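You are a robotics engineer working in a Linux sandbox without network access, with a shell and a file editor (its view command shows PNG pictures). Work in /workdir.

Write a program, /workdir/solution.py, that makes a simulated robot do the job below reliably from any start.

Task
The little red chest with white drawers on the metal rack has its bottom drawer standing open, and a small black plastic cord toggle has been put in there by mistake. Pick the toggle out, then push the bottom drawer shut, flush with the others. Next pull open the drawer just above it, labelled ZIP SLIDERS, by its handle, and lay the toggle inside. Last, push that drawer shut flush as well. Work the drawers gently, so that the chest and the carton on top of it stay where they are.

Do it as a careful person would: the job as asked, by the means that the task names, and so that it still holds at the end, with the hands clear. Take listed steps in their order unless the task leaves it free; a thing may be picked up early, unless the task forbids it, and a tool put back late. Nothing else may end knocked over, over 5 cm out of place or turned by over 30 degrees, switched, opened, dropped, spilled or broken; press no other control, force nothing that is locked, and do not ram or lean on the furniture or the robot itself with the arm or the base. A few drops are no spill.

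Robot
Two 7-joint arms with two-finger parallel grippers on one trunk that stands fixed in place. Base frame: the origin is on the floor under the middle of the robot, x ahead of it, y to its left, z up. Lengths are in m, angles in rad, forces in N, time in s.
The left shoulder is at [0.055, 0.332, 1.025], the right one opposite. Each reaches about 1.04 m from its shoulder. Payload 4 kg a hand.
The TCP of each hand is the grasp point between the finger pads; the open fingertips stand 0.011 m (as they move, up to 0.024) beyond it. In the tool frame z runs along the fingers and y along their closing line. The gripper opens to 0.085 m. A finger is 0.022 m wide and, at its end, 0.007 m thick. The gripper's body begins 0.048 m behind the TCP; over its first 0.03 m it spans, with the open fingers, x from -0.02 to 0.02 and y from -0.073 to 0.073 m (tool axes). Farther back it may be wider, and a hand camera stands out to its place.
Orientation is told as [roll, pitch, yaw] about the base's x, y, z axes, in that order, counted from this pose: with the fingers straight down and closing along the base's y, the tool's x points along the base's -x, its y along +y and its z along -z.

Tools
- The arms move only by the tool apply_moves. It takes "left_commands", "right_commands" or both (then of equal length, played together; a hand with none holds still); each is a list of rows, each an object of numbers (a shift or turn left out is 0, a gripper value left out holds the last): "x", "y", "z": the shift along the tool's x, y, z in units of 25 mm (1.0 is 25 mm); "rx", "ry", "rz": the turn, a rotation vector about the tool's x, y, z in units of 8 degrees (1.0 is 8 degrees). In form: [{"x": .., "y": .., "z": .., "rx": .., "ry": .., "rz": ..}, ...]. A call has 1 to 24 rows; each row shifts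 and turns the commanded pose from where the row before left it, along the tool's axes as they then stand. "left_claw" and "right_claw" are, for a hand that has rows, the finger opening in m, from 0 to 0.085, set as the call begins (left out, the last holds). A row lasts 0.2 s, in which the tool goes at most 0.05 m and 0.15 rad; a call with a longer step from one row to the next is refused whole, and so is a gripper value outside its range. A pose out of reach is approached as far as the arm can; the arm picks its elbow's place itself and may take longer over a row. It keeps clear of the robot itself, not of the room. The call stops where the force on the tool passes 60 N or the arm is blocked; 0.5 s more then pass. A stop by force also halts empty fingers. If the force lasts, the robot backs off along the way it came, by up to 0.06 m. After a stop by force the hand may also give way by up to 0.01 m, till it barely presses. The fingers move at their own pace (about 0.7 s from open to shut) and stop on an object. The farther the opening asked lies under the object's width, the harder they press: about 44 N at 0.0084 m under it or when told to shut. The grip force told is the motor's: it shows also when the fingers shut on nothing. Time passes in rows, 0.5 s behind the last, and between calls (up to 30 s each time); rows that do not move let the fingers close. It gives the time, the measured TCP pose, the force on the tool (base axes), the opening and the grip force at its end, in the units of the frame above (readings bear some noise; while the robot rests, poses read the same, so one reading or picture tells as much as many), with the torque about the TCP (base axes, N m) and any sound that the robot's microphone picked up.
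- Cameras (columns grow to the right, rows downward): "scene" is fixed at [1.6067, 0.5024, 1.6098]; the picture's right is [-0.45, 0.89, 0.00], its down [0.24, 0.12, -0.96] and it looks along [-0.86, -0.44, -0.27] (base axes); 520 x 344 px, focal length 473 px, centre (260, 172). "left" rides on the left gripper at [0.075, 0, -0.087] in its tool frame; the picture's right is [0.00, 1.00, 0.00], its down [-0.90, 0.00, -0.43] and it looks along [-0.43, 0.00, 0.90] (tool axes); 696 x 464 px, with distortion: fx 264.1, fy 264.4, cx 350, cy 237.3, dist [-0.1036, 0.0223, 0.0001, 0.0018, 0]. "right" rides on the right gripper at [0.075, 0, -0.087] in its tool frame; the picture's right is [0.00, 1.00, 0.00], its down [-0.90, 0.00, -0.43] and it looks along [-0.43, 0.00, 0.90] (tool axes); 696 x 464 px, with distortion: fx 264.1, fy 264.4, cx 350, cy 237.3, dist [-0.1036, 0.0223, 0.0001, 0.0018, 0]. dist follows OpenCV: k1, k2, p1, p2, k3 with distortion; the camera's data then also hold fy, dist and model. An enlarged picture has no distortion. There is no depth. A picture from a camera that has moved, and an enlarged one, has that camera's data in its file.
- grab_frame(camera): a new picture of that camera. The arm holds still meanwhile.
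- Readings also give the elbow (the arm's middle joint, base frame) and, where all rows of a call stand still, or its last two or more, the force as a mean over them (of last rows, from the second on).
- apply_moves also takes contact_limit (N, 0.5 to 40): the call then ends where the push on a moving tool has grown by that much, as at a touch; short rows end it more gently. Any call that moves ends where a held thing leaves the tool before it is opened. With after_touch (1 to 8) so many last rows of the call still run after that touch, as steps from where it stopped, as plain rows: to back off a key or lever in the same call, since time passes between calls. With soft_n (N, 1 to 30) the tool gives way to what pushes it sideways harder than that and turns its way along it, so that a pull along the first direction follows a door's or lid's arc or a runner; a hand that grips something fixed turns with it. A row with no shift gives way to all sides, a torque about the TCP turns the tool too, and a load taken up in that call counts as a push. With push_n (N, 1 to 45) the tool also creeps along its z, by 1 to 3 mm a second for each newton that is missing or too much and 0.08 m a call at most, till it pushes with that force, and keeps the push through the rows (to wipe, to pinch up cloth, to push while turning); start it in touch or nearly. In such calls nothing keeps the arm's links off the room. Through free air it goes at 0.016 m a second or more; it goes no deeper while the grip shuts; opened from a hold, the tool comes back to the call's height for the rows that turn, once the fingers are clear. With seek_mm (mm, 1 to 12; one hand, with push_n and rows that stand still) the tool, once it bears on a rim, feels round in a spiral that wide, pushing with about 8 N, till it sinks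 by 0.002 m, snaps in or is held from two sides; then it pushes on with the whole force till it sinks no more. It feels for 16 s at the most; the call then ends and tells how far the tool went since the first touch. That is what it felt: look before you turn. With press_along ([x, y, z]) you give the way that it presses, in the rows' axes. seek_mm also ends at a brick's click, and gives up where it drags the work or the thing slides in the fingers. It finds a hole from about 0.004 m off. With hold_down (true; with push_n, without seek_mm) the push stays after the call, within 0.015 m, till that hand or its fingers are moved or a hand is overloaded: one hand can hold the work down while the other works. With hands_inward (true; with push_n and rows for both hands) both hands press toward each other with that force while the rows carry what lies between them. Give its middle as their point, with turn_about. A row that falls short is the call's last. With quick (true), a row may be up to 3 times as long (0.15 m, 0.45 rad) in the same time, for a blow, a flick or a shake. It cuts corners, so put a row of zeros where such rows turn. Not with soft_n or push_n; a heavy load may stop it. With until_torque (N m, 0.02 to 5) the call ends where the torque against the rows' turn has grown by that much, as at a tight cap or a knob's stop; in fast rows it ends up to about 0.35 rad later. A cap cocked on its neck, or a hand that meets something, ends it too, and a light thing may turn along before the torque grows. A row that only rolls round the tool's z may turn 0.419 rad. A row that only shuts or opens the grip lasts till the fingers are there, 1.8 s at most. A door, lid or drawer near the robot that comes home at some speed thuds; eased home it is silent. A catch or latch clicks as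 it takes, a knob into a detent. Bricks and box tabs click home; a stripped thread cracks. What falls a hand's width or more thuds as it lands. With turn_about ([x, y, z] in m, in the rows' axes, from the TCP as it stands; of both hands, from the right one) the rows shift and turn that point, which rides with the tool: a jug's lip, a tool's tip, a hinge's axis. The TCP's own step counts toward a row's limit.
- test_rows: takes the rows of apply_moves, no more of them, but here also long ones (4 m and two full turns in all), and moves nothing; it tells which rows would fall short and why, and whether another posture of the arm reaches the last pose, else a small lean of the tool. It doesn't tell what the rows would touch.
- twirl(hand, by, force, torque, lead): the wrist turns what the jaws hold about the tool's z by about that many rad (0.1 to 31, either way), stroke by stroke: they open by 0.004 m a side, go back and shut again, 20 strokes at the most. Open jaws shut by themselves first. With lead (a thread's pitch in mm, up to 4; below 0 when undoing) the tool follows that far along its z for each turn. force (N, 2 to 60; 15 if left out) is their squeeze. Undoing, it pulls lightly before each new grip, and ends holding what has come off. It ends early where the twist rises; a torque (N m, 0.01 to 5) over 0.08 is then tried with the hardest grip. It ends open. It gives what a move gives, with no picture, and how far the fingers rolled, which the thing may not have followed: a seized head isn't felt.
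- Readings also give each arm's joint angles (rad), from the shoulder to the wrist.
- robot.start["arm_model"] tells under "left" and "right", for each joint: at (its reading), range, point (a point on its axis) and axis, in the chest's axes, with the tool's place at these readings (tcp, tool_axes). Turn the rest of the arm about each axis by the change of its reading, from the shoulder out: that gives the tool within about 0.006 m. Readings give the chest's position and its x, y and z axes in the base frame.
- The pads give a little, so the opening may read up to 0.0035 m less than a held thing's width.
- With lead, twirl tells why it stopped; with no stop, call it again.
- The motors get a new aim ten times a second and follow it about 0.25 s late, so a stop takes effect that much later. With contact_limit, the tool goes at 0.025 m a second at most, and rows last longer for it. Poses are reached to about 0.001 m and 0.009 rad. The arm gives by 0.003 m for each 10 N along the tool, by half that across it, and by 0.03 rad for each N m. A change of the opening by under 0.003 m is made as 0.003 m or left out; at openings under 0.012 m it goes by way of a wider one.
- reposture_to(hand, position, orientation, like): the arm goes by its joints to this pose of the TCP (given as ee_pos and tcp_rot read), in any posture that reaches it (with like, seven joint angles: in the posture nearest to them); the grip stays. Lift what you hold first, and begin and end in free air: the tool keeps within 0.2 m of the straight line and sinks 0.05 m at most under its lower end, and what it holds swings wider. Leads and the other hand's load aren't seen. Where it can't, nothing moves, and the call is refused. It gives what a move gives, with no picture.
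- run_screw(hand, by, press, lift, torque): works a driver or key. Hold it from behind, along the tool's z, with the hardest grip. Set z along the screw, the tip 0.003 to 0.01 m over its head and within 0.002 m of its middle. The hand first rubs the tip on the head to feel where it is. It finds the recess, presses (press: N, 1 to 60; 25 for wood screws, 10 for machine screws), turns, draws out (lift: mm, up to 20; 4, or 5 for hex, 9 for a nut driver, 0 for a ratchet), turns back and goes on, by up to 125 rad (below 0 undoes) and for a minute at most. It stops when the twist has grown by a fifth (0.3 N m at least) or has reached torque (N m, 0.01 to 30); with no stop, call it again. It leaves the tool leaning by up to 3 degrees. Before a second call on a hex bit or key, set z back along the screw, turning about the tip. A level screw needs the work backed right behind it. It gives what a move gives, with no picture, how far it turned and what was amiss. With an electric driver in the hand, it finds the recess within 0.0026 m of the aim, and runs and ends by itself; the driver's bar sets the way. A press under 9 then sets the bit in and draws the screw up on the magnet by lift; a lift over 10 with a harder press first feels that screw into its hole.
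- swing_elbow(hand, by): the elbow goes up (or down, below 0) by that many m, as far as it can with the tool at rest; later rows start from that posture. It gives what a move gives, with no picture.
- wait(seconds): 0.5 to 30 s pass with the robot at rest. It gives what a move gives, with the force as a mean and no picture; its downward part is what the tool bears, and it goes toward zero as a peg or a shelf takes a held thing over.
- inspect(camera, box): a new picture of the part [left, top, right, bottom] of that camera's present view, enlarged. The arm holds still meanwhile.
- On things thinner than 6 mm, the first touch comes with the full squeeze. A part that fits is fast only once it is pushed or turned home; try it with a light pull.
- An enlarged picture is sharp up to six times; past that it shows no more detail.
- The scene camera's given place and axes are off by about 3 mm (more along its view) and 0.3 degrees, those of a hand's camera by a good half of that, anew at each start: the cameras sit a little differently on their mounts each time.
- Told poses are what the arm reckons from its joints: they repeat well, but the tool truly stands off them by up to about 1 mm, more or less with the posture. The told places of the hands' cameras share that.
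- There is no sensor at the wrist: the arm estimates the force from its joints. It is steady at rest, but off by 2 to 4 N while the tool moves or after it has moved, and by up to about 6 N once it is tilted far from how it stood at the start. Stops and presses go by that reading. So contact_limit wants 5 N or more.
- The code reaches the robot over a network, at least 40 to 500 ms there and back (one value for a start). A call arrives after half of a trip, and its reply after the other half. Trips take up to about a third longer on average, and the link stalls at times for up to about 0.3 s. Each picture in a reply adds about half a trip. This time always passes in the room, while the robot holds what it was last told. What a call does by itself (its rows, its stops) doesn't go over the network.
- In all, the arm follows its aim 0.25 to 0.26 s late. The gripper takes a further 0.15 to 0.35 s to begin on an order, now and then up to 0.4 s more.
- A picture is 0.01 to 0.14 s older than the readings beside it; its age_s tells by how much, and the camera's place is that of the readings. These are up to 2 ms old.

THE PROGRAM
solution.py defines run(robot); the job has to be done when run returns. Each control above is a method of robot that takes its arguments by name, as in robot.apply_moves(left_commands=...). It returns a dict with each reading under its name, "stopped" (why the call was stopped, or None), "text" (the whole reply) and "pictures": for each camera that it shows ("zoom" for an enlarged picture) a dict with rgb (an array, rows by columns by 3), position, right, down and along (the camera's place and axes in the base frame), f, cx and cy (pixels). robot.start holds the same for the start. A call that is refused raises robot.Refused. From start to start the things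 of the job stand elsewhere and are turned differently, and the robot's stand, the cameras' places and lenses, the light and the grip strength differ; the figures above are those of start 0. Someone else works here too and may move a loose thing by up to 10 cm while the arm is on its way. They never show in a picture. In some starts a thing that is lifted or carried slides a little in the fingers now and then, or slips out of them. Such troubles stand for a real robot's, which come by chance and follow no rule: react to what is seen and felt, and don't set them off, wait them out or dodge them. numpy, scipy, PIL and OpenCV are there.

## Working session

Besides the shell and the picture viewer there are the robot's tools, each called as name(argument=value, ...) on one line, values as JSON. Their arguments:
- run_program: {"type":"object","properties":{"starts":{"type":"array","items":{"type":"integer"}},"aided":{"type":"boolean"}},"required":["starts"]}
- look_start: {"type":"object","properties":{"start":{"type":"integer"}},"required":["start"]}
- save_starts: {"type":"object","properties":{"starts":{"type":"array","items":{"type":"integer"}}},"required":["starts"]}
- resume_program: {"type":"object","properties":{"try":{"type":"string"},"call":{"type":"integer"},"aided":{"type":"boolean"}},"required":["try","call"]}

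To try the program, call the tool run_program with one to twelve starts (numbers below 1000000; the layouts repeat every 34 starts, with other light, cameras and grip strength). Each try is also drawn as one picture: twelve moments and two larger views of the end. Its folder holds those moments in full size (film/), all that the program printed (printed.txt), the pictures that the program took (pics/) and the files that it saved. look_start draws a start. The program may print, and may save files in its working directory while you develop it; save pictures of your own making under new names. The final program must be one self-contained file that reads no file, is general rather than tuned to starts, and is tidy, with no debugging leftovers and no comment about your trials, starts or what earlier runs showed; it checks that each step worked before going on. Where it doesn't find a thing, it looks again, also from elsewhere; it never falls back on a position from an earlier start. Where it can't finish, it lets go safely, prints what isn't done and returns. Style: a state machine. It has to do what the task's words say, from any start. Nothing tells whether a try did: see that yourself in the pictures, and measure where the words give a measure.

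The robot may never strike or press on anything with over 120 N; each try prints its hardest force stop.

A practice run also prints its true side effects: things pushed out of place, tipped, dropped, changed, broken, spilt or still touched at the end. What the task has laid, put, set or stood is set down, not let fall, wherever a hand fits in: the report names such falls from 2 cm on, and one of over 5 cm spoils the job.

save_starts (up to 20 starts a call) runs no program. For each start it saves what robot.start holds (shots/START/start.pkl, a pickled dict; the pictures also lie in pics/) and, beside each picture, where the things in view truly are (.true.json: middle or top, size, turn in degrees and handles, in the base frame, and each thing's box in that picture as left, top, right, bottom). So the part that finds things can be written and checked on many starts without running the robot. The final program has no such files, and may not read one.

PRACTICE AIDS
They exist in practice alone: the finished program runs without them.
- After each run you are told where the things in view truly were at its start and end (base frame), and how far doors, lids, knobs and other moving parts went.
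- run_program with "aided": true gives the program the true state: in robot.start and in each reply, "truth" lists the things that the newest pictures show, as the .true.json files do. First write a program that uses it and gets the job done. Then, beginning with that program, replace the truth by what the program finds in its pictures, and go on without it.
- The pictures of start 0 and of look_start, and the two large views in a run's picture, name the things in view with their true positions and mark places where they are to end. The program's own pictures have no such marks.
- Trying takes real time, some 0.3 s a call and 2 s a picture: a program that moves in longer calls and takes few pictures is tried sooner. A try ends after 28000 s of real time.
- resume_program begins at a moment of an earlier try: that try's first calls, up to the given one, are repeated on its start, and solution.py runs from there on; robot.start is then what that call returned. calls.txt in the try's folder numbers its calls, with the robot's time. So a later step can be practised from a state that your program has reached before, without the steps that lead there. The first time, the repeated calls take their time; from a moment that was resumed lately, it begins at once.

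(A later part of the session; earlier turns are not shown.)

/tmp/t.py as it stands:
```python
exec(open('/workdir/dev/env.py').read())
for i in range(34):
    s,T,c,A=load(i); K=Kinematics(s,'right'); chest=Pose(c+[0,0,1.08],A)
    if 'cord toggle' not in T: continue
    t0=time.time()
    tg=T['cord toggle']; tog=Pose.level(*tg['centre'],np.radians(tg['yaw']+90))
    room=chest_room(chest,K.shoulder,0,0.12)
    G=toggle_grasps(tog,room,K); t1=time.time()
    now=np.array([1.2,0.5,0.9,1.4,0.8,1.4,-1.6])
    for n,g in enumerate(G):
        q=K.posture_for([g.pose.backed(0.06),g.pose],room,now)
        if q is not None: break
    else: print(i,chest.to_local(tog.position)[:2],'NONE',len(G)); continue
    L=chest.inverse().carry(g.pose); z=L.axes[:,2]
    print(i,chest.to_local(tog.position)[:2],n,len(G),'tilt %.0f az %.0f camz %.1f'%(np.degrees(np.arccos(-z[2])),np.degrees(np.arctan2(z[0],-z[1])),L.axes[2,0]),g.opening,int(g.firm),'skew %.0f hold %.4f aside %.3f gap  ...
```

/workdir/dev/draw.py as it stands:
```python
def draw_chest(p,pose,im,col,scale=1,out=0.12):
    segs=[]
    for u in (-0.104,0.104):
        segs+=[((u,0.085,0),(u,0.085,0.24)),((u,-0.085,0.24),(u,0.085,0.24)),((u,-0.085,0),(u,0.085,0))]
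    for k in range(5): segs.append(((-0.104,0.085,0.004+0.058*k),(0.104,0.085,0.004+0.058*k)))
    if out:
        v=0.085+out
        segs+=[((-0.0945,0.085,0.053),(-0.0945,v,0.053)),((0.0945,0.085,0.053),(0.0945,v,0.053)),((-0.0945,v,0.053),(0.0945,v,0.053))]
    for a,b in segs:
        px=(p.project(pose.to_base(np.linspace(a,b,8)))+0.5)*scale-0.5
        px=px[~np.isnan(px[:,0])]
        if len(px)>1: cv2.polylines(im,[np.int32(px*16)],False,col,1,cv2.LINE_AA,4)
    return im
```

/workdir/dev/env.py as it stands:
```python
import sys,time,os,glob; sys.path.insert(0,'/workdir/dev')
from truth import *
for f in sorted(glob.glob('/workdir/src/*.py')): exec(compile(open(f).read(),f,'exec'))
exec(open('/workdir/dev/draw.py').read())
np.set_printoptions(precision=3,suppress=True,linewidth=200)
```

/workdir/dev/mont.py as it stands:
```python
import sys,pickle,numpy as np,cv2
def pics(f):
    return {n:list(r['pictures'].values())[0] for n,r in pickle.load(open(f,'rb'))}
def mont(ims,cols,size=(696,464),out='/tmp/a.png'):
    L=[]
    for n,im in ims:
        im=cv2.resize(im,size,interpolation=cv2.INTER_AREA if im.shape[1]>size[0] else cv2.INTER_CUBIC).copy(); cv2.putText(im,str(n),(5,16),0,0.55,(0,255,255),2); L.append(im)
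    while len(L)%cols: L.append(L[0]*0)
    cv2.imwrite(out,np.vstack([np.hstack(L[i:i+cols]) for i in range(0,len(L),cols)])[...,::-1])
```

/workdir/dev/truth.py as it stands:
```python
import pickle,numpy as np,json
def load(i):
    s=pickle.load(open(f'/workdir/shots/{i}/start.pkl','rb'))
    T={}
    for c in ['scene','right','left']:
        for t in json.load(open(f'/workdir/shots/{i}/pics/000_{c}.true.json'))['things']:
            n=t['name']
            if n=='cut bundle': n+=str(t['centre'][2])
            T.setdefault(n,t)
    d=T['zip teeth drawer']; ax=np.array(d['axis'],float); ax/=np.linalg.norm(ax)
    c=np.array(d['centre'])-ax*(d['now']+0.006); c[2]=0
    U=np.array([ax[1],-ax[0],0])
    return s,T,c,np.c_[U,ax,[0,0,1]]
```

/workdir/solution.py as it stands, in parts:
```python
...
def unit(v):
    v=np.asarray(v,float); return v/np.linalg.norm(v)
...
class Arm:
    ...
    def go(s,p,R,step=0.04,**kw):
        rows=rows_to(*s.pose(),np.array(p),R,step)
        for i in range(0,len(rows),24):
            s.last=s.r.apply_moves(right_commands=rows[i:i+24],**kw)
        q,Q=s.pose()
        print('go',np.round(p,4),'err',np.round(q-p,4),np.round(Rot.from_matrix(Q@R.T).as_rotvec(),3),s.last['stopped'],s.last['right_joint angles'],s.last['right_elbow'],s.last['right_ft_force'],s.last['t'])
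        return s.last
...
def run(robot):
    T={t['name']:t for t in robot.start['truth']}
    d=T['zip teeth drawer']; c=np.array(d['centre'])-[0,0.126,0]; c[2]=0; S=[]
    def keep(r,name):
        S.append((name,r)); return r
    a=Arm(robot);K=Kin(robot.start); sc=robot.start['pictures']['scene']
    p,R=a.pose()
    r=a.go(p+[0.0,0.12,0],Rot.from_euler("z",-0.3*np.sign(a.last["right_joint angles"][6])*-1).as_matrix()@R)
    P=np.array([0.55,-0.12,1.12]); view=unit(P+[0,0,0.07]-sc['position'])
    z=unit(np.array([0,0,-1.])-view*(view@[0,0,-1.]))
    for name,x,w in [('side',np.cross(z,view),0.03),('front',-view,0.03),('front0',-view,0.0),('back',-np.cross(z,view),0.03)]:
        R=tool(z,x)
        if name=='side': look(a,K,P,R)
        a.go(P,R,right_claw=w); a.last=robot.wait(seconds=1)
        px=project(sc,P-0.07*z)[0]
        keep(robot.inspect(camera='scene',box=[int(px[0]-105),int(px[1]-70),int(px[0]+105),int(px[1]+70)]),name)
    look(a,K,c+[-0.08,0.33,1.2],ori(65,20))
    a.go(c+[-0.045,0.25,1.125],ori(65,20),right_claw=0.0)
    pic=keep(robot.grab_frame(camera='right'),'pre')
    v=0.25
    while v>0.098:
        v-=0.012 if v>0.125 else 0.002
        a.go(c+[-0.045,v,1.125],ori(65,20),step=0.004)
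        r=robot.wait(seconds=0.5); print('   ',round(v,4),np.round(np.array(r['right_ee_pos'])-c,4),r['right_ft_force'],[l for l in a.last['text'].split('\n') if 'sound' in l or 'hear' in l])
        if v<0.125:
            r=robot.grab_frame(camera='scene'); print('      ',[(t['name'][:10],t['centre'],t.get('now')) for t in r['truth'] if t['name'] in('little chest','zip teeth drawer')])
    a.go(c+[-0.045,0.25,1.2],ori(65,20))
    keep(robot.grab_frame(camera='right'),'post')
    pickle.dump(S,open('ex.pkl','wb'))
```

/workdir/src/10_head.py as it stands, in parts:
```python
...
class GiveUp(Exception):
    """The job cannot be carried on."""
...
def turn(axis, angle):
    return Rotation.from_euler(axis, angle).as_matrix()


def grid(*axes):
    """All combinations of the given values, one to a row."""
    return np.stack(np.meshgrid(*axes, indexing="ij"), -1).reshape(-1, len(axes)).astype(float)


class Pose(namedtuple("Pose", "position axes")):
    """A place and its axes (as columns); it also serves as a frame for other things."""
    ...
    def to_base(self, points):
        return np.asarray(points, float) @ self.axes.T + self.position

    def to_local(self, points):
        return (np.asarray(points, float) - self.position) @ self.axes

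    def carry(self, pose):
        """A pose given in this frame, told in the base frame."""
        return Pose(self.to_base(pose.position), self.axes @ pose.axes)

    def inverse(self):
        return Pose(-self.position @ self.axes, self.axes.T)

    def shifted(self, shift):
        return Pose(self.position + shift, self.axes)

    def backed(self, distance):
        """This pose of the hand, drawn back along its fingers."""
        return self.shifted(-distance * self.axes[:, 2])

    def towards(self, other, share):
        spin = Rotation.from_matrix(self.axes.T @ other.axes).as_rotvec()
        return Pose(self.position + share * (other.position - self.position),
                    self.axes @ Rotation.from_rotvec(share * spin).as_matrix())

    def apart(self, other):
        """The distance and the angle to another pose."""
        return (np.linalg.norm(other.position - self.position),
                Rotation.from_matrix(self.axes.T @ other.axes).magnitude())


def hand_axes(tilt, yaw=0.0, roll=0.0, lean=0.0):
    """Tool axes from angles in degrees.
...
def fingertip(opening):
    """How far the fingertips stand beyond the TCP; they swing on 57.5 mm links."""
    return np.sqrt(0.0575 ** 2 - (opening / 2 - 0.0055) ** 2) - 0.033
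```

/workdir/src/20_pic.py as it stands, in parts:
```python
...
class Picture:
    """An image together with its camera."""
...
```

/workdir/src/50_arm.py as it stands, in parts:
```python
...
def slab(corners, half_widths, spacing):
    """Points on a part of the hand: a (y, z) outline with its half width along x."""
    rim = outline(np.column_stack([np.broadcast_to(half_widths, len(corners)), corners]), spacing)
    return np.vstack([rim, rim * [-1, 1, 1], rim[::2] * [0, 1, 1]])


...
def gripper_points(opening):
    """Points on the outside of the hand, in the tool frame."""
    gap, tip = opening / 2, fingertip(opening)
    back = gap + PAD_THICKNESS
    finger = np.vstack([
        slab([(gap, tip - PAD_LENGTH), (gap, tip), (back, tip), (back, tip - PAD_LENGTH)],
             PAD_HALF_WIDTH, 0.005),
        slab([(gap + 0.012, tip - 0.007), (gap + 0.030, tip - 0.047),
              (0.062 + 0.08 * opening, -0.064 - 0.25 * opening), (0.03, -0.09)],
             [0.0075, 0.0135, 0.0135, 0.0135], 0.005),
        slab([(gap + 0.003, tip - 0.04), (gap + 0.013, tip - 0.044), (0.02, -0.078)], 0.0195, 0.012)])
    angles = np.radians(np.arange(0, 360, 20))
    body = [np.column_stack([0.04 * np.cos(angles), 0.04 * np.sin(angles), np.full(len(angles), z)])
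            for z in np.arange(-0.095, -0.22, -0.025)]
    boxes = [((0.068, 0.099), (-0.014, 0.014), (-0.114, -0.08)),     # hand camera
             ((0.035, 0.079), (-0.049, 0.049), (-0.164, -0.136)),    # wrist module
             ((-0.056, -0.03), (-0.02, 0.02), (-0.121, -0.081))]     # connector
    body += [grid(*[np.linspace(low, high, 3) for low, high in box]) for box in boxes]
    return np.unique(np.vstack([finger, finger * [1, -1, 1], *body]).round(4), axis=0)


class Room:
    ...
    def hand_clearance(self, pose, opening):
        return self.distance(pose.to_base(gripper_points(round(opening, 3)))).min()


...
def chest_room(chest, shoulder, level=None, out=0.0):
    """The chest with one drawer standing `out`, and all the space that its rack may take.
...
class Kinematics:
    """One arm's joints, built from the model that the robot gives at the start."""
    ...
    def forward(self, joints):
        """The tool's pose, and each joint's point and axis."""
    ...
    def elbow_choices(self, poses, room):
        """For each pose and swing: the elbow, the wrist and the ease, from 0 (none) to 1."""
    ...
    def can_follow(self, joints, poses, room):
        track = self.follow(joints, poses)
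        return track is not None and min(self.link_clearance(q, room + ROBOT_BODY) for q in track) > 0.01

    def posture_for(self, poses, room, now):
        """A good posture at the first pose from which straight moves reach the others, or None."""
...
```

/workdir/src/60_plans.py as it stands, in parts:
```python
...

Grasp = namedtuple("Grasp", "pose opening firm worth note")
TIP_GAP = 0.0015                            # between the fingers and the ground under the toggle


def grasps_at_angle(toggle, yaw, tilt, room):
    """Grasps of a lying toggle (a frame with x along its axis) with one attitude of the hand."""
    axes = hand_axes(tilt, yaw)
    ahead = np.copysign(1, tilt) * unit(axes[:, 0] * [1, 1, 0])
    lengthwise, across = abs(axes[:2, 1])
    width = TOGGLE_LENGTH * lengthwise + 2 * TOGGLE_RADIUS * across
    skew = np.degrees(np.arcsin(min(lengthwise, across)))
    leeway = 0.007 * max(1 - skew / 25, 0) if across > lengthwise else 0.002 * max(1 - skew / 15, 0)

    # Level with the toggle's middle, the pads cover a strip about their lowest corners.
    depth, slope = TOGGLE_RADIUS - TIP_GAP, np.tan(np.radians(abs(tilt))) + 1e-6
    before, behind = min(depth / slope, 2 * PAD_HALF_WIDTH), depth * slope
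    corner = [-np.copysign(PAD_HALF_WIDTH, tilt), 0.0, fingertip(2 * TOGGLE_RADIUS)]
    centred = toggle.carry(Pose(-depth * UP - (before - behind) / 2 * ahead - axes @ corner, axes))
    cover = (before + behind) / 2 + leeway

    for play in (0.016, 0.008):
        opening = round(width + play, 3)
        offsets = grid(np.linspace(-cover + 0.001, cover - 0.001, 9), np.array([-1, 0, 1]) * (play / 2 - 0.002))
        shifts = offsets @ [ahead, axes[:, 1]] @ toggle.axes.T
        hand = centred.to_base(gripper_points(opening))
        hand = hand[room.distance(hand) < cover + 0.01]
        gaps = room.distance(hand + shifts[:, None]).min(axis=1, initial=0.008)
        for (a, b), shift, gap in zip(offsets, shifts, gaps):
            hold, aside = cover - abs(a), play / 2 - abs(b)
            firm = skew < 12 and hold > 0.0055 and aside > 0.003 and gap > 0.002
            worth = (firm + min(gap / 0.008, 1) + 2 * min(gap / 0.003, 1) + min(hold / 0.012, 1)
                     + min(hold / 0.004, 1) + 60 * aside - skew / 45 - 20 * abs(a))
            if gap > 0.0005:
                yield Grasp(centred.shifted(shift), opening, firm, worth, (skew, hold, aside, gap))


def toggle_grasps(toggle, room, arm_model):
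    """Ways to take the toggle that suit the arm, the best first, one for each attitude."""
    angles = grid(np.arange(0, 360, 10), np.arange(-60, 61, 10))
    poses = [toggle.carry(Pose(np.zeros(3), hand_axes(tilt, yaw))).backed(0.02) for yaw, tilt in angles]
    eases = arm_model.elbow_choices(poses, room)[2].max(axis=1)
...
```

```bash
cd /workdir && cat > src/55_motion.py <<'E'


class Arm:
    """Moves one arm and keeps its latest readings."""

    def __init__(self, robot, side):
        self.robot, self.side = robot, side
        self.model = Kinematics(robot.start, side)
        self.reading = robot.start

    def read(self, name):
        return np.array(self.reading[f"{self.side}_{name}"])

    @property
    def pose(self):
        return Pose(self.read("ee_pos"), turn("xyz", self.read("tcp_rot")) @ HAND_DOWN)

    @property
    def joints(self):
        return self.read("joint angles")

    @property
    def opening(self):
        return float(self.read("grip_width"))

    def play(self, rows, **options):
        self.reading = self.robot.apply_moves(**{f"{self.side}_commands": rows}, **options)

    def set_fingers(self, opening):
        self.play([{"x": 0.0}] * 3, **{f"{self.side}_claw": float(opening)})

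    def glide(self, target, step=0.03, **options):
        """Move straight to a pose, `step` to a row; gives why it stopped short, if it did."""
        start = self.pose
        distance, angle = start.apart(target)
        count = int(max(distance / step, angle / 0.12)) + 1
        poses = [start.towards(target, share) for share in np.linspace(0, 1, count + 1)]
        rows = []
        for before, after in zip(poses, poses[1:]):
            move = before.inverse().carry(after)
            spin = Rotation.from_matrix(move.axes).as_rotvec(degrees=True)
            rows.append(dict(zip(("x", "y", "z", "rx", "ry", "rz"),
                                 map(float, (*move.position / 0.025, *spin / 8)))))
        for first in range(0, count, 24):
            self.play(rows[first:first + 24], **options)
            if self.reading["stopped"]:
                break
        return self.reading["stopped"]

    def bend_to(self, joints):
        """Go by the joints, in pieces short enough to stay on the checked way."""
        start = self.joints
        for piece in np.linspace(start, joints, int(abs(joints - start).max() / 0.6) + 2)[1:]:
            pose = self.model.forward(piece)[0]
            self.reading = self.robot.reposture_to(
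                hand=self.side, position=pose.position.tolist(), like=piece.tolist(),
                orientation=Rotation.from_matrix(pose.axes @ HAND_DOWN).as_euler("xyz").tolist())
            if self.reading["stopped"]:
                raise GiveUp(f"the {self.side} arm was stopped: {self.reading['stopped']}")

    def go(self, poses, room):
        """Go to the first pose, in a posture from which the others follow; False if it can't."""
        model, here, joints = self.model, self.pose, self.joints
        line = [here.towards(poses[0], share) for share in np.linspace(0, 1, 12)]
        gaps = [room.hand_clearance(pose, self.opening) for pose in line]
        distance, angle = here.apart(poses[0])
        if (distance < 0.3 and angle < 1.0 and min(gaps) >= min(0.02, gaps[0], gaps[-1]) - 0.001
                and model.can_follow(joints, [here, *poses], room)):
            self.glide(poses[0])
        else:
            posture = model.posture_for(poses, room, joints)
            route = None if posture is None else model.route(joints, posture, self.opening, room)
            if route is None:
                return False
            for joints in route:
                self.bend_to(joints)
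        return self.pose.apart(poses[0])[0] < 0.01

    def swing(self, angle):
        """Swing the whole arm about the upright axis of its first joint."""
        self.bend_to(self.joints + np.eye(7)[0] * self.model.senses[0] * angle)
E
cat > dev/build.sh <<'E'
#!/bin/bash
# build.sh [extra files]: concatenates src (+ extras) into solution.py
cd /workdir && cat src/*.py "$@" > solution.py && python -m py_compile solution.py
E
chmod +x dev/build.sh
cat > dev/ex3.py <<'E'

def truth(reply):
    return {t['name']:t for t in reply['truth']}
def drawer_frame(T,name='zip teeth drawer',level=0):
    d=T[name]; ax=unit(d['axis']); c=np.array(d['centre'])-ax*(d['now']+0.006); c[2]=1.08
    return Pose(c,np.c_[[ax[1],-ax[0],0],ax,UP]),d['now']
def run(robot):
    np.set_printoptions(precision=4,suppress=True,linewidth=200)
    arm=Arm(robot,'right'); chest,out=drawer_frame(truth(robot.start))
    room=chest_room(chest,arm.model.shoulder,0,out)
    arm.swing(0.5)
    P=lambda u,z,yaw=0:chest.carry(Pose(np.array([u,0.165,z+fingertip(0)]),hand_axes(0,180+yaw)))
    print(arm.go([P(0.04,0.09),P(0.04,0.015),P(0.08,0.015)],room),arm.joints)
    arm.set_fingers(0); print(arm.reading['text'])
    def rep(n,target):
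        print(n,'err',chest.to_local(arm.pose.position)-chest.to_local(target.position),Rotation.from_matrix(arm.pose.axes@target.axes.T).as_rotvec(),arm.read('ft_force'))
    for i in range(4):
        arm.glide(P(0.04,0.08)); rep('same',P(0.04,0.08))
    for i in range(1,5):
        t=P(0.04,0.08); before=arm.pose; arm.glide(arm.pose.shifted([0.0005,0,0])); print('half',arm.pose.position-before.position)
    for d in (0.004,0.012,0.02,0.028,0.034,0.038):
        z=RIM_Z-d
        arm.glide(P(0.045,z)); rep('pre',P(0.045,z))
        arm.glide(P(0.085,z),0.004); rep('push',P(0.085,z)); u=chest.to_local(arm.pose.position)
        arm.glide(P(0.045,z),0.01)
        c2,o2=drawer_frame(truth(robot.grab_frame(camera='scene')))
        wall=chest.to_local(c2.to_base([0.092,0.165,0]))[0]
        print('D',d,'tcp',u,'wall',round(wall,4),'extent',round(wall-u[0],4),'out',o2,'yaw',round(np.degrees(c2.yaw-chest.yaw),1))
E
dev/build.sh dev/ex3.py
```

```text
(no output)
```

run_program(starts=[4], aided=true)

```text
start 4: the program ran to its end; ended at 58 s after 42 calls; force stops 0; side effects: none; picture: runs/008_start4/film.png
truly, at the start (base frame, m): cord toggle middle [0.433, -0.366, 1.099], turned -5.0 degrees; zip teeth drawer middle [0.461, -0.404, 1.102], slid to 0.12 (shut 0.0, open 0.128); zip sliders drawer middle [0.461, -0.524, 1.16], slid to 0.0 (shut 0.0, open 0.128); pattern block middle [0.26, -0.595, 1.19], turned -180.0 degrees; zip pullers drawer middle [0.461, -0.524, 1.276], slid to 0.0 (shut 0.0, open 0.128); zip ends drawer middle [0.461, -0.524, 1.218], slid to 0.0 (shut 0.0, open 0.128); sealed carton middle [0.451, -0.53, 1.37], turned -180.0 degrees; little chest middle [0.461, -0.53, 1.2], turned -180.0 degrees; cut bundle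 middle [0.08, -0.505, 1.125], turned -95.0 degrees; cut bundle middle [0.08, -0.505, 1.095], turned -90.0 degrees; bag of cords middle [0.461, -0.558, 1.61], turned -180.0 degrees
truly, at the end (base frame, m): cord toggle middle [0.44, -0.364, 1.099], turned -7.0 degrees; zip teeth drawer middle [0.468, -0.403, 1.102], slid to 0.12 (shut 0.0, open 0.128); zip sliders drawer middle [0.464, -0.523, 1.16], slid to 0.0 (shut 0.0, open 0.128); zip ends drawer middle [0.464, -0.523, 1.218], slid to 0.0 (shut 0.0, open 0.128); little chest middle [0.464, -0.529, 1.2], turned 178.0 degrees; zip pullers drawer middle [0.464, -0.523, 1.276], slid to 0.0 (shut 0.0, open 0.128); sealed carton middle [0.454, -0.529, 1.37], turned 179.0 degrees; pattern block middle [0.26, -0.595, 1.19], turned -180.0 degrees; label basket middle [0.5, -0.635, 0.92], turned -180.0 degrees; label box middle [0.751, -0.615, 1.175], turned -180.0 degrees; ticket basket middle [0.8, -0.515, 0.825], turned -180.0 degrees; cut bundle middle [0.08, -0.505, 1.095], turned -90.0 degrees
truly, parts that move: zip teeth drawer slides from 0 (shut) to 128 (open) mm: 120 at the start, 120 to 120 on the way, 120 at the end; zip sliders drawer slides from 0 (shut) to 128 (open) mm: 0 at the start, 0 to 0 on the way, 0 at the end; zip pullers drawer slides from 0 (shut) to 128 (open) mm: 0 at the start, 0 to 0 on the way, 0 at the end; zip ends drawer slides from 0 (shut) to 128 (open) mm: 0 at the start, 0 to 0 on the way, 0 at the end
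_wrist_torque: [0.07, 0.1, -0.11]
left_grip_width: 0.0851
left_grasp_force: 0.0
left_joint angles: [-1.883, -0.318, -1.393, 1.567, -0.314, 1.628, -2.66]
left_elbow: [0.0922, 0.196, 1.4231]
right_ee_pos: [0.5008, -0.3652, 1.1941]
right_tcp_rot: [0.001, 0.004, -1.573]
right_ft_force: [-0.7, 2.6, 1.5]
right_mean force: [-0.67, 2.57, 1.59]
right_wrist_torque: [-0.46, -0.1, -0.01]
right_grip_width: 0.0
right_grasp_force: 28.9
right_joint angles: [-0.115, 0.335, -0.051, 0.974, 0.014, 1.831, 1.639]
right_elbow: [0.197, -0.351, 1.422]
right joints allow a turn about the tool's z of: [5.236, -1.571]
chest position: [-0.0001, 0.0, 1.025]
chest axes: [[1.0, 0.0, 0.0], [0.0, 1.0, 0.0], [0.0, 0.0, 1.0]]
same err [0.0002 0.     0.0002] [-0.005  -0.002  -0.0022] [-0.1  0.9 -0.2]
same err [ 0.  0. -0.] [-0.      0.004   0.0048] [-1.3  0.2  0.8]
same err [-0.0001  0.0002  0.0002] [-0.      0.004   0.0048] [-0.3 -0.1  0.3]
same err [-0.0004  0.0004 -0.0007] [-0.     -0.005  -0.0032] [-0.6  0.6  0.9]
half [ 0.0013 -0.0002  0.0003]
half [-0.0001  0.     -0.0001]
half [ 0.0009  0.     -0.0001]
half [-0.0001  0.     -0.0001]
pre err [0.0002 0.0003 0.0004] [-0.     -0.002  -0.0032] [0.6 1.1 0.2]
push err [ 0.0001 -0.0003  0.0003] [-0.      0.004   0.0058] [-3.  -0.1 -0.6]
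D 0.004 tcp [0.0851 0.1647 0.0735] wall 0.092 extent 0.0069 out 0.12 yaw 0.0
pre err [-0.0005 -0.0004 -0.0002] [0.     0.     0.0038] [ 0.1  1.8 -0.1]
push err [-0.0006 -0.0009  0.0008] [-0.002   0.003  -0.0002] [-4.5  0.6  0.2]
D 0.012 tcp [0.0844 0.1641 0.066 ] wall 0.0988 extent 0.0144 out 0.12 yaw -1.1
pre err [ 0.0004 -0.0003 -0.0002] [-0.      0.003   0.0038] [0.4 1.5 0.3]
push err [-0.0001  0.0001 -0.    ] [-0.      0.005   0.0018] [-2.4 -1.   0.7]
D 0.02 tcp [0.0849 0.1651 0.0572] wall 0.0991 extent 0.0142 out 0.12 yaw -1.7
pre err [0.0004 0.0002 0.0002] [-0.002  -0.005   0.0018] [1.3 1.6 0.9]
push err [-0.0004  0.0005  0.001 ] [0.005  0.002  0.0038] [-3.1  2.2  1.4]
D 0.028 tcp [0.0846 0.1655 0.0502] wall 0.0991 extent 0.0145 out 0.12 yaw -1.7
pre err [ 0.0006 -0.0001 -0.0003] [-0.004   0.     -0.0052] [-0.7  0.2  0. ]
push err [-0.0009 -0.0003  0.0005] [-0.004  -0.      0.0028] [-1.3  0.5  2.1]
D 0.034 tcp [0.0841 0.1647 0.0437] wall 0.0991 extent 0.015 out 0.12 yaw -1.7
pre err [ 0.0004 -0.0011  0.0006] [ 0.004   0.002  -0.0012] [ 0.2  2.5 -0.2]
push err [-0.0006  0.0007  0.0004] [-0.005   0.003  -0.0022] [-3.7 -0.3  0.3]
D 0.038 tcp [0.0844 0.1657 0.0396] wall 0.1001 extent 0.0157 out 0.12 yaw -1.7
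```

```bash
cd /workdir && python - <<'E'
s=open('/workdir/src/50_arm.py').read()
s=s.replace("""slab([(gap + 0.012, tip - 0.007), (gap + 0.030, tip - 0.047),
              (0.062 + 0.08 * opening, -0.064 - 0.25 * opening), (0.03, -0.09)],
             [0.0075, 0.0135, 0.0135, 0.0135], 0.005),""","""slab([(gap + 0.014, tip - 0.007), (gap + 0.014, tip - 0.036)], 0.0075, 0.005),
        slab([(gap + 0.003, tip - 0.037), (gap + 0.015, tip - 0.037), (gap + 0.030, tip - 0.047),
              (0.062 + 0.08 * opening, -0.064 - 0.25 * opening), (0.03, -0.09)], 0.0135, 0.005),""")
open('/workdir/src/50_arm.py','w').write(s)
E
python /tmp/t.py | grep -v " 1 skew"
```

```text
1 [0.019 0.087] 0 13 tilt 50 az -5 camz 0.8 0.039 0 skew 40 hold 0.0046 aside 0.008 gap 0.0047 [ 0.6  0.9  1.1  0.7  0.1  1.8 -1.4] 0.6 0.0
2 [0.035 0.101] 1 27 tilt 40 az 2 camz -0.6 0.037 0 skew 30 hold 0.0046 aside 0.008 gap 0.0070 [0.5 0.7 0.8 0.7 0.2 1.7 1.8] 0.5 0.0
5 [0.076 0.185] 7 30 tilt 10 az 4 camz -0.2 0.041 0 skew 40 hold 0.0088 aside 0.002 gap 0.0013 [1.2 0.2 2.5 1.6 0.  1.6 2.1] 1.1 0.0
8 [-0.059  0.097] NONE 0
10 [-0.038  0.173] 11 52 tilt 20 az -1 camz 0.3 0.041 0 skew 20 hold 0.0040 aside 0.008 gap 0.0030 [ 0.2  0.5  0.6  0.9  0.1  1.7 -1.3] 0.6 0.0
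11 [0.07 0.16] NONE 22
13 [-0.048  0.181] 3 26 tilt 10 az -20 camz -0.2 0.028 0 skew 0 hold 0.0053 aside 0.008 gap 0.0030 [0.5 0.3 0.7 1.2 0.  1.8 1.4] 0.9 0.0
15 [0.076 0.138] 8 23 tilt 50 az 2 camz -0.8 0.041 0 skew 30 hold 0.0046 aside 0.002 gap 0.0025 [0.5 0.9 1.  0.6 0.1 1.7 1.8] 0.5 0.0
16 [-0.029  0.187] 3 27 tilt 10 az 1 camz -0.2 0.038 0 skew 0 hold 0.0072 aside 0.008 gap 0.0008 [ 0.2  0.4  0.5  1.  -0.   1.8  1.8] 0.9 0.0
18 [-0.068  0.147] NONE 18
23 [-0.068  0.125] NONE 4
25 [-0.067  0.187] 0 30 tilt 0 az 180 camz 0.0 0.037 0 skew 30 hold 0.0110 aside 0.002 gap 0.0041 [ 0.5  0.4  0.9  1.  -0.4  1.9 -2.9] 1.1 0.0
26 [-0.051  0.19 ] 22 56 tilt 10 az 67 camz -0.2 0.037 0 skew 30 hold 0.0062 aside 0.002 gap 0.0034 [ 0.9  0.6  1.8  1.3 -0.7  1.8 -2.8] 1.0 0.0
29 [0.082 0.157] 5 60 tilt 20 az 7 camz 0.3 0.032 0 skew 10 hold 0.0112 aside 0.002 gap 0.0026 [ 0.3  0.7  0.5  0.6  0.   1.9 -1.3] 0.9 0.0
31 [-0.072  0.091] NONE 0
32 [-0.038  0.096] 0 12 tilt 40 az 8 camz -0.6 0.041 0 skew 30 hold 0.0046 aside 0.002 gap 0.0036 [0.6 0.4 0.5 1.2 0.5 1.6 1.6] 0.5 0.0
```

```bash
cd /workdir && python - <<'E'
s=open('/workdir/src/60_plans.py').read()
s=s[:s.index('Grasp = namedtuple')]+'''Grasp = namedtuple("Grasp", "pose opening firm worth note")
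TIP_GAP = 0.0013                            # between the fingers and the ground under the toggle


def best_grasp_with(axes, toggle, room):
    """The best grasp, if any, of a lying toggle with one attitude of the hand.

    The toggle's frame has x along its axis; the hand's axes are given in that frame.
    """
    lengthwise = abs(axes[0, 1])
    across = np.sqrt(max(1 - lengthwise ** 2, 0))
    width = TOGGLE_LENGTH * lengthwise + 2 * TOGGLE_RADIUS * across
    skew = np.degrees(np.arcsin(min(lengthwise, across)))
    sideways = unit(axes[:, 1] * [1, 1, 0])
    ahead = np.cross(UP, sideways)
    tip = fingertip(width)
    # Squarely from the side, the pads may take any stretch of the axis; else they need its middle.
    stretch = 0.007 * max(1 - skew / 25, 0) * (across > lengthwise)
    core = grid(np.linspace(-stretch, stretch, 5), [0], [0])
    best = None
    for play in (0.016, 0.007):
        opening = round(width + play, 3)
        hand = gripper_points(opening) @ axes.T
        height = TIP_GAP - TOGGLE_RADIUS - hand[:, 2].min()
        corners = grid([-PAD_HALF_WIDTH, PAD_HALF_WIDTH], [0], [tip]) @ axes.T
        middle = -np.average(corners @ ahead, weights=np.exp(-corners[:, 2] / 0.006))
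        shifts = np.array([height * UP + (middle + a) * ahead for a in np.arange(-0.014, 0.015, 0.002)])
        held = (core - shifts[:, None]) @ axes
        bites = np.minimum(0.6 * (PAD_HALF_WIDTH - abs(held[..., 0])), tip - held[..., 2]).max(axis=1)
        options = [(shift + (held[0, 2, 1] + b) / (sideways @ axes[:, 1]) * sideways, bite, play / 2 - abs(b))
                   for shift, bite in zip(shifts, bites) if bite > -0.001
                   for b in np.array([-1, 0, 1]) * (play / 2 - 0.0015)]
        if not options:
            continue
        places = toggle.to_base([shift for shift, _, _ in options])
        hand = hand @ toggle.axes.T
        hand = hand[room.distance(hand + places.mean(axis=0)) < 0.024]
        gaps = room.distance(hand + places[:, None]).min(axis=1, initial=0.008)
        for place, (shift, bite, aside), gap in zip(places, options, gaps):
            firm = skew < 12 and bite > 0.003 and aside > 0.003 and gap > 0.002
            worth = (firm + gap / 0.008 + 2 * min(gap / 0.003, 1) + 450 * min(bite, 0.0045) + 60 * aside
                     - skew / 45 - 15 * abs(shift @ ahead - middle) - 3 * abs(axes[2, 1]))
            if gap > 0.0003 and (best is None or worth > best.worth):
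                best = Grasp(Pose(place, toggle.axes @ axes), opening, firm, worth, (skew, bite, aside, gap, np.degrees(axes[2,1])))
    return best


def toggle_grasps(toggle, room, arm_model, leans=(0,)):
    """Ways to take the toggle that suit the arm, the best first, one for each attitude."""
    attitudes = [hand_axes(tilt, yaw, lean=lean)
                 for yaw, tilt, lean in grid(np.arange(0, 360, 10), np.arange(-60, 61, 10), leans)]
    poses = [toggle.carry(Pose(np.zeros(3), axes)).backed(0.04) for axes in attitudes]
    eases = arm_model.elbow_choices(poses, room)[2].max(axis=1)
    grasps = [(best_grasp_with(axes, toggle, room), ease) for axes, ease in zip(attitudes, eases) if ease]
    return sorted((grasp._replace(worth=grasp.worth + 0.7 * np.sqrt(ease)) for grasp, ease in grasps if grasp),
                  key=lambda grasp: -grasp.worth)
'''
open('/workdir/src/60_plans.py','w').write(s)
t=open('/tmp/t.py').read()
t=t.replace("toggle_grasps(tog,room,K)","toggle_grasps(tog,room,K,(-16,-8,0,8,16))").replace("gap %.4f'","gap %.4f lean %.0f'").replace("backed(0.06)","backed(0.045)")
open('/tmp/t.py','w').write(t)
E
python /tmp/t.py | grep -v " 1 skew"
```

```text
1 [0.019 0.087] 0 43 tilt 50 az 15 camz 0.8 0.041 0 skew 30 hold 0.0029 aside 0.008 gap 0.0030 lean 0 [ 0.8  0.6  0.9  1.3  0.4  1.3 -1.5] 3.1 0.0
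2 [0.035 0.101] 0 97 tilt 40 az 2 camz -0.6 0.037 0 skew 30 hold 0.0029 aside 0.008 gap 0.0066 lean 0 [0.5 0.7 0.8 0.8 0.1 1.6 1.8] 2.1 0.0
5 [0.076 0.185] 0 130 tilt 13 az -35 camz -0.2 0.041 0 skew 39 hold 0.0023 aside 0.001 gap 0.0032 lean -8 [0.8 0.1 1.9 1.5 0.1 1.7 2. ] 4.0 0.0
8 [-0.059  0.097] 0 14 tilt 43 az 1 camz -0.6 0.041 0 skew 23 hold 0.0002 aside 0.001 gap 0.0031 lean -12 [0.5 0.9 0.9 0.5 0.1 1.8 2.1] 2.2 0.0
10 [-0.038  0.173] 7 73 tilt 20 az -1 camz -0.3 0.041 0 skew 20 hold 0.0016 aside 0.008 gap 0.0043 lean 0 [0.3 0.5 0.6 0.9 0.  1.7 1.9] 2.6 0.0
11 [0.07 0.16] 3 39 tilt 19 az 25 camz -0.2 0.02 0 skew 3 hold 0.0016 aside 0.004 gap 0.0064 lean 16 [0.1 0.6 0.3 0.6 0.1 1.7 1.2] 2.1 0.0
15 [0.076 0.138] 0 86 tilt 50 az 2 camz 0.8 0.041 0 skew 30 hold 0.0029 aside 0.001 gap 0.0029 lean 0 [ 0.5  0.9  0.9  0.6  0.2  1.7 -1.4] 2.3 0.0
16 [-0.029  0.187] 1 98 tilt 13 az 50 camz -0.2 0.04 0 skew 14 hold 0.0012 aside 0.008 gap 0.0029 lean 8 [0.2 0.2 0.4 1.3 0.  1.5 2. ] 2.9 0.0
18 [-0.068  0.147] 2 103 tilt 19 az -25 camz -0.2 0.02 0 skew 3 hold 0.0017 aside 0.004 gap 0.0073 lean -16 [0.3 0.4 0.7 1.  0.1 1.8 2.5] 2.6 0.0
21 [-0.007  0.092] 0 80 tilt 50 az 24 camz 0.8 0.038 0 skew 0 hold 0.0029 aside 0.001 gap 0.0037 lean 0 [ 1.2  0.1  1.   1.9  0.9  1.2 -1.7] 2.5 0.0
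23 [-0.068  0.125] 0 61 tilt 16 az -7 camz 0.0 0.028 0 skew 0 hold 0.0014 aside 0.001 gap 0.0080 lean 16 [ 0.3  0.5  0.7  1.  -0.   1.7  0.2] 2.1 0.0
25 [-0.067  0.187] 0 131 tilt 0 az 180 camz 0.0 0.037 0 skew 30 hold 0.0060 aside 0.001 gap 0.0046 lean 0 [ 0.1  0.4  0.3  1.  -0.1  1.7  0.1] 3.8 0.0
26 [-0.051  0.19 ] 2 169 tilt 10 az -73 camz 0.2 0.041 0 skew 20 hold 0.0045 aside 0.001 gap 0.0053 lean 0 [ 0.   0.5  0.2  0.9 -0.   2.  -2.7] 3.8 0.0
31 [-0.072  0.091] NONE 0
32 [-0.038  0.096] 0 61 tilt 40 az 8 camz -0.6 0.041 0 skew 30 hold 0.0029 aside 0.001 gap 0.0032 lean 0 [0.4 0.4 0.3 1.2 0.6 1.6 1.5] 2.5 0.0
```

```bash
cd /workdir && cat > /tmp/t4.py <<'E'
exec(open('/workdir/dev/env.py').read()); exec(open('/workdir/dev/mont.py').read())
ids=sorted(int(x) for x in os.listdir('/workdir/shots'))
ims=[]
for i in ids[::2][:24]:
    s,T,c,A=load(i); p=Picture(s['pictures']['left'])
    xs=np.arange(1.0,-0.2,-0.005); ys=np.arange(0.9,-0.3,-0.005)
    P=grid(xs,ys,[0.75]).reshape(len(xs),len(ys),3)
    im=np.stack([np.nan_to_num(p.read(p.rgb[...,k],P)) for k in range(3)],-1).astype(np.uint8)
    cv2.circle(im,(int((0.9+0.33)/0.005),int((1.0-0.06)/0.005)),int(0.75/0.005),(0,255,0),1)
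    ims.append((i,im))
mont(ims,6,size=(240,240))
E
python /tmp/t4.py
```

```text
(no output)
```

View /tmp/a.png

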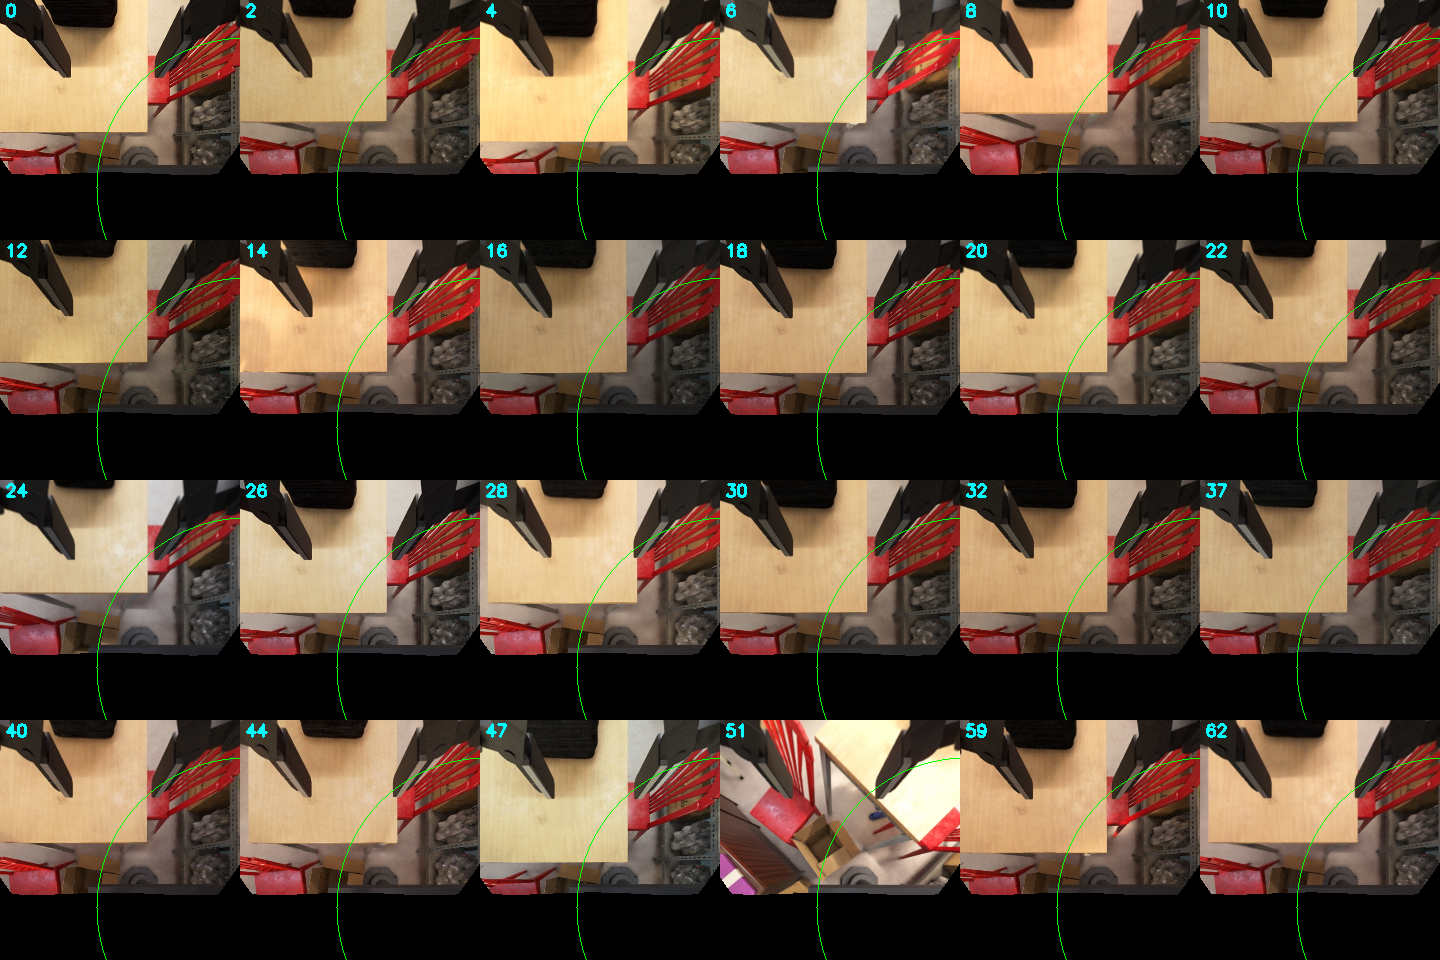

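```bash
cd /workdir && cat > src/45_table.py <<'E'


# ---------------------------------------------------------------- finding the table

def free_table_spot(picture, shoulder):
    """A place on bare, pale wood, well inside its edges and near the shoulder; or None."""
    red, green, blue = cv2.split(cv2.GaussianBlur(picture.rgb, (0, 0), 1.5))
    cell = 0.005
    span = np.arange(-1.2, 1.2, cell)
    places = grid(shoulder[0] + span, shoulder[1] + span, [TABLE_HEIGHT]).reshape(len(span), -1, 3)
    reach = np.linalg.norm(places[..., :2] - shoulder[:2], axis=2)
    bright = np.nanpercentile(picture.read(green, places), 90)
    wood = (green > 0.65 * bright) & (green > 0.65 * red) & ((green - blue > 0.09 * red) | (green > 240))
    inside = cell * distance_transform_edt(np.pad(picture.read(wood, places) > 0.5, 1))[1:-1, 1:-1]
    _, patches = cv2.connectedComponents(np.uint8(inside > 0.07))
    cost = reach + 4 * np.maximum(0.135 - inside, 0)
    cost[(patches != patches.flat[inside.argmax()]) | (reach > 0.88)] = np.inf
    if inside.max() < 0.11 or np.isinf(cost.min()):
        return None
    return places.reshape(-1, 3)[cost.argmin()]
E
cat > /tmp/t4.py <<'E'
exec(open('/workdir/dev/env.py').read()); exec(open('/workdir/dev/mont.py').read())
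ids=sorted(int(x) for x in os.listdir('/workdir/shots'))
ims=[];L=[]
for i in ids:
    s,T,c,A=load(i); p=Picture(s['pictures']['left']); K=Kinematics(s,'right')
    spot=free_table_spot(p,K.shoulder)
    if spot is None: L.append(f'{i}:None'); continue
    loc=(spot-c)@A; blk=(np.array(T['pattern block']['centre'])-c)@A if 'pattern block' in T else np.full(3,np.nan)
    L.append(f'{i}:({loc[0]-blk[0]:.2f},{loc[1]-blk[1]:.2f}) r{np.linalg.norm((spot-K.shoulder)[:2]):.2f}')
    if i%34 in (5,17,19):
        xs=np.arange(1.0,-0.2,-0.005); ys=np.arange(0.9,-0.3,-0.005)
        P=grid(xs,ys,[0.75]).reshape(len(xs),len(ys),3)
        im=np.stack([np.nan_to_num(p.read(p.rgb[...,k],P)) for k in range(3)],-1).astype(np.uint8)
        cv2.circle(im,(int((0.9-spot[1])/0.005),int((1.0-spot[0])/0.005)),4,(0,0,255),-1)
        ims.append((i,im))
print(' '.join(L))
for i in (0,3,6,9,14,24):
    s=load(i)[0]; p=Picture(s['pictures']['right']); ims.append((i,s['pictures']['right']['rgb'][262:382,170:290]))
mont(ims,5,size=(300,300))
E
python /tmp/t4.py
```

```text
0:(0.17,0.90) r0.75 1:(0.17,0.89) r0.75 2:(0.17,0.90) r0.79 3:(0.17,0.90) r0.75 4:(0.17,0.89) r0.72 5:(nan,nan) r0.88 6:(0.16,0.90) r0.78 7:(0.17,0.89) r0.73 8:(0.16,0.89) r0.81 9:(0.16,0.89) r0.75 10:(0.17,0.90) r0.74 11:(0.16,0.90) r0.74 12:(0.16,0.90) r0.78 13:(0.16,0.89) r0.73 14:(0.16,0.90) r0.75 15:(0.17,0.89) r0.74 16:(0.16,0.89) r0.75 17:(0.16,0.90) r0.57 18:(0.16,0.89) r0.75 19:None 20:(0.17,0.89) r0.75 21:(0.16,0.90) r0.73 22:(0.16,0.90) r0.78 23:(0.16,0.89) r0.78 24:(0.12,0.86) r0.75 25:(0.16,0.89) r0.75 26:(0.14,0.87) r0.72 27:(0.17,0.89) r0.75 28:(0.16,0.89) r0.74 29:(0.16,0.89) r0.73 30:(0.16,0.89) r0.75 31:(0.16,0.89) r0.78 32:(0.17,0.89) r0.75 33:(0.17,0.89) r0.73 37:(0.16,0.89) r0.75 39:(nan,nan) r0.88 40:(0.16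,0.89) r0.78 42:(0.16,0.89) r0.81 44:(0.16,0.90) r0.74 45:(0.16,0.89) r0.74 47:(0.16,0.89) r0.72 50:(0.17,0.90) r0.75 51:(nan,nan) r0.88 53:(nan,nan) r0.88 59:(0.16,0.90) r0.76 60:(0.16,0.89) r0.75 62:(0.16,0.90) r0.74 63:(0.17,0.89) r0.73 73:(nan,nan) r0.88 79:(0.16,0.90) r0.75 85:None 87:(nan,nan) r0.88 94:(0.16,0.90) r0.75 107:(nan,nan) r0.88
```

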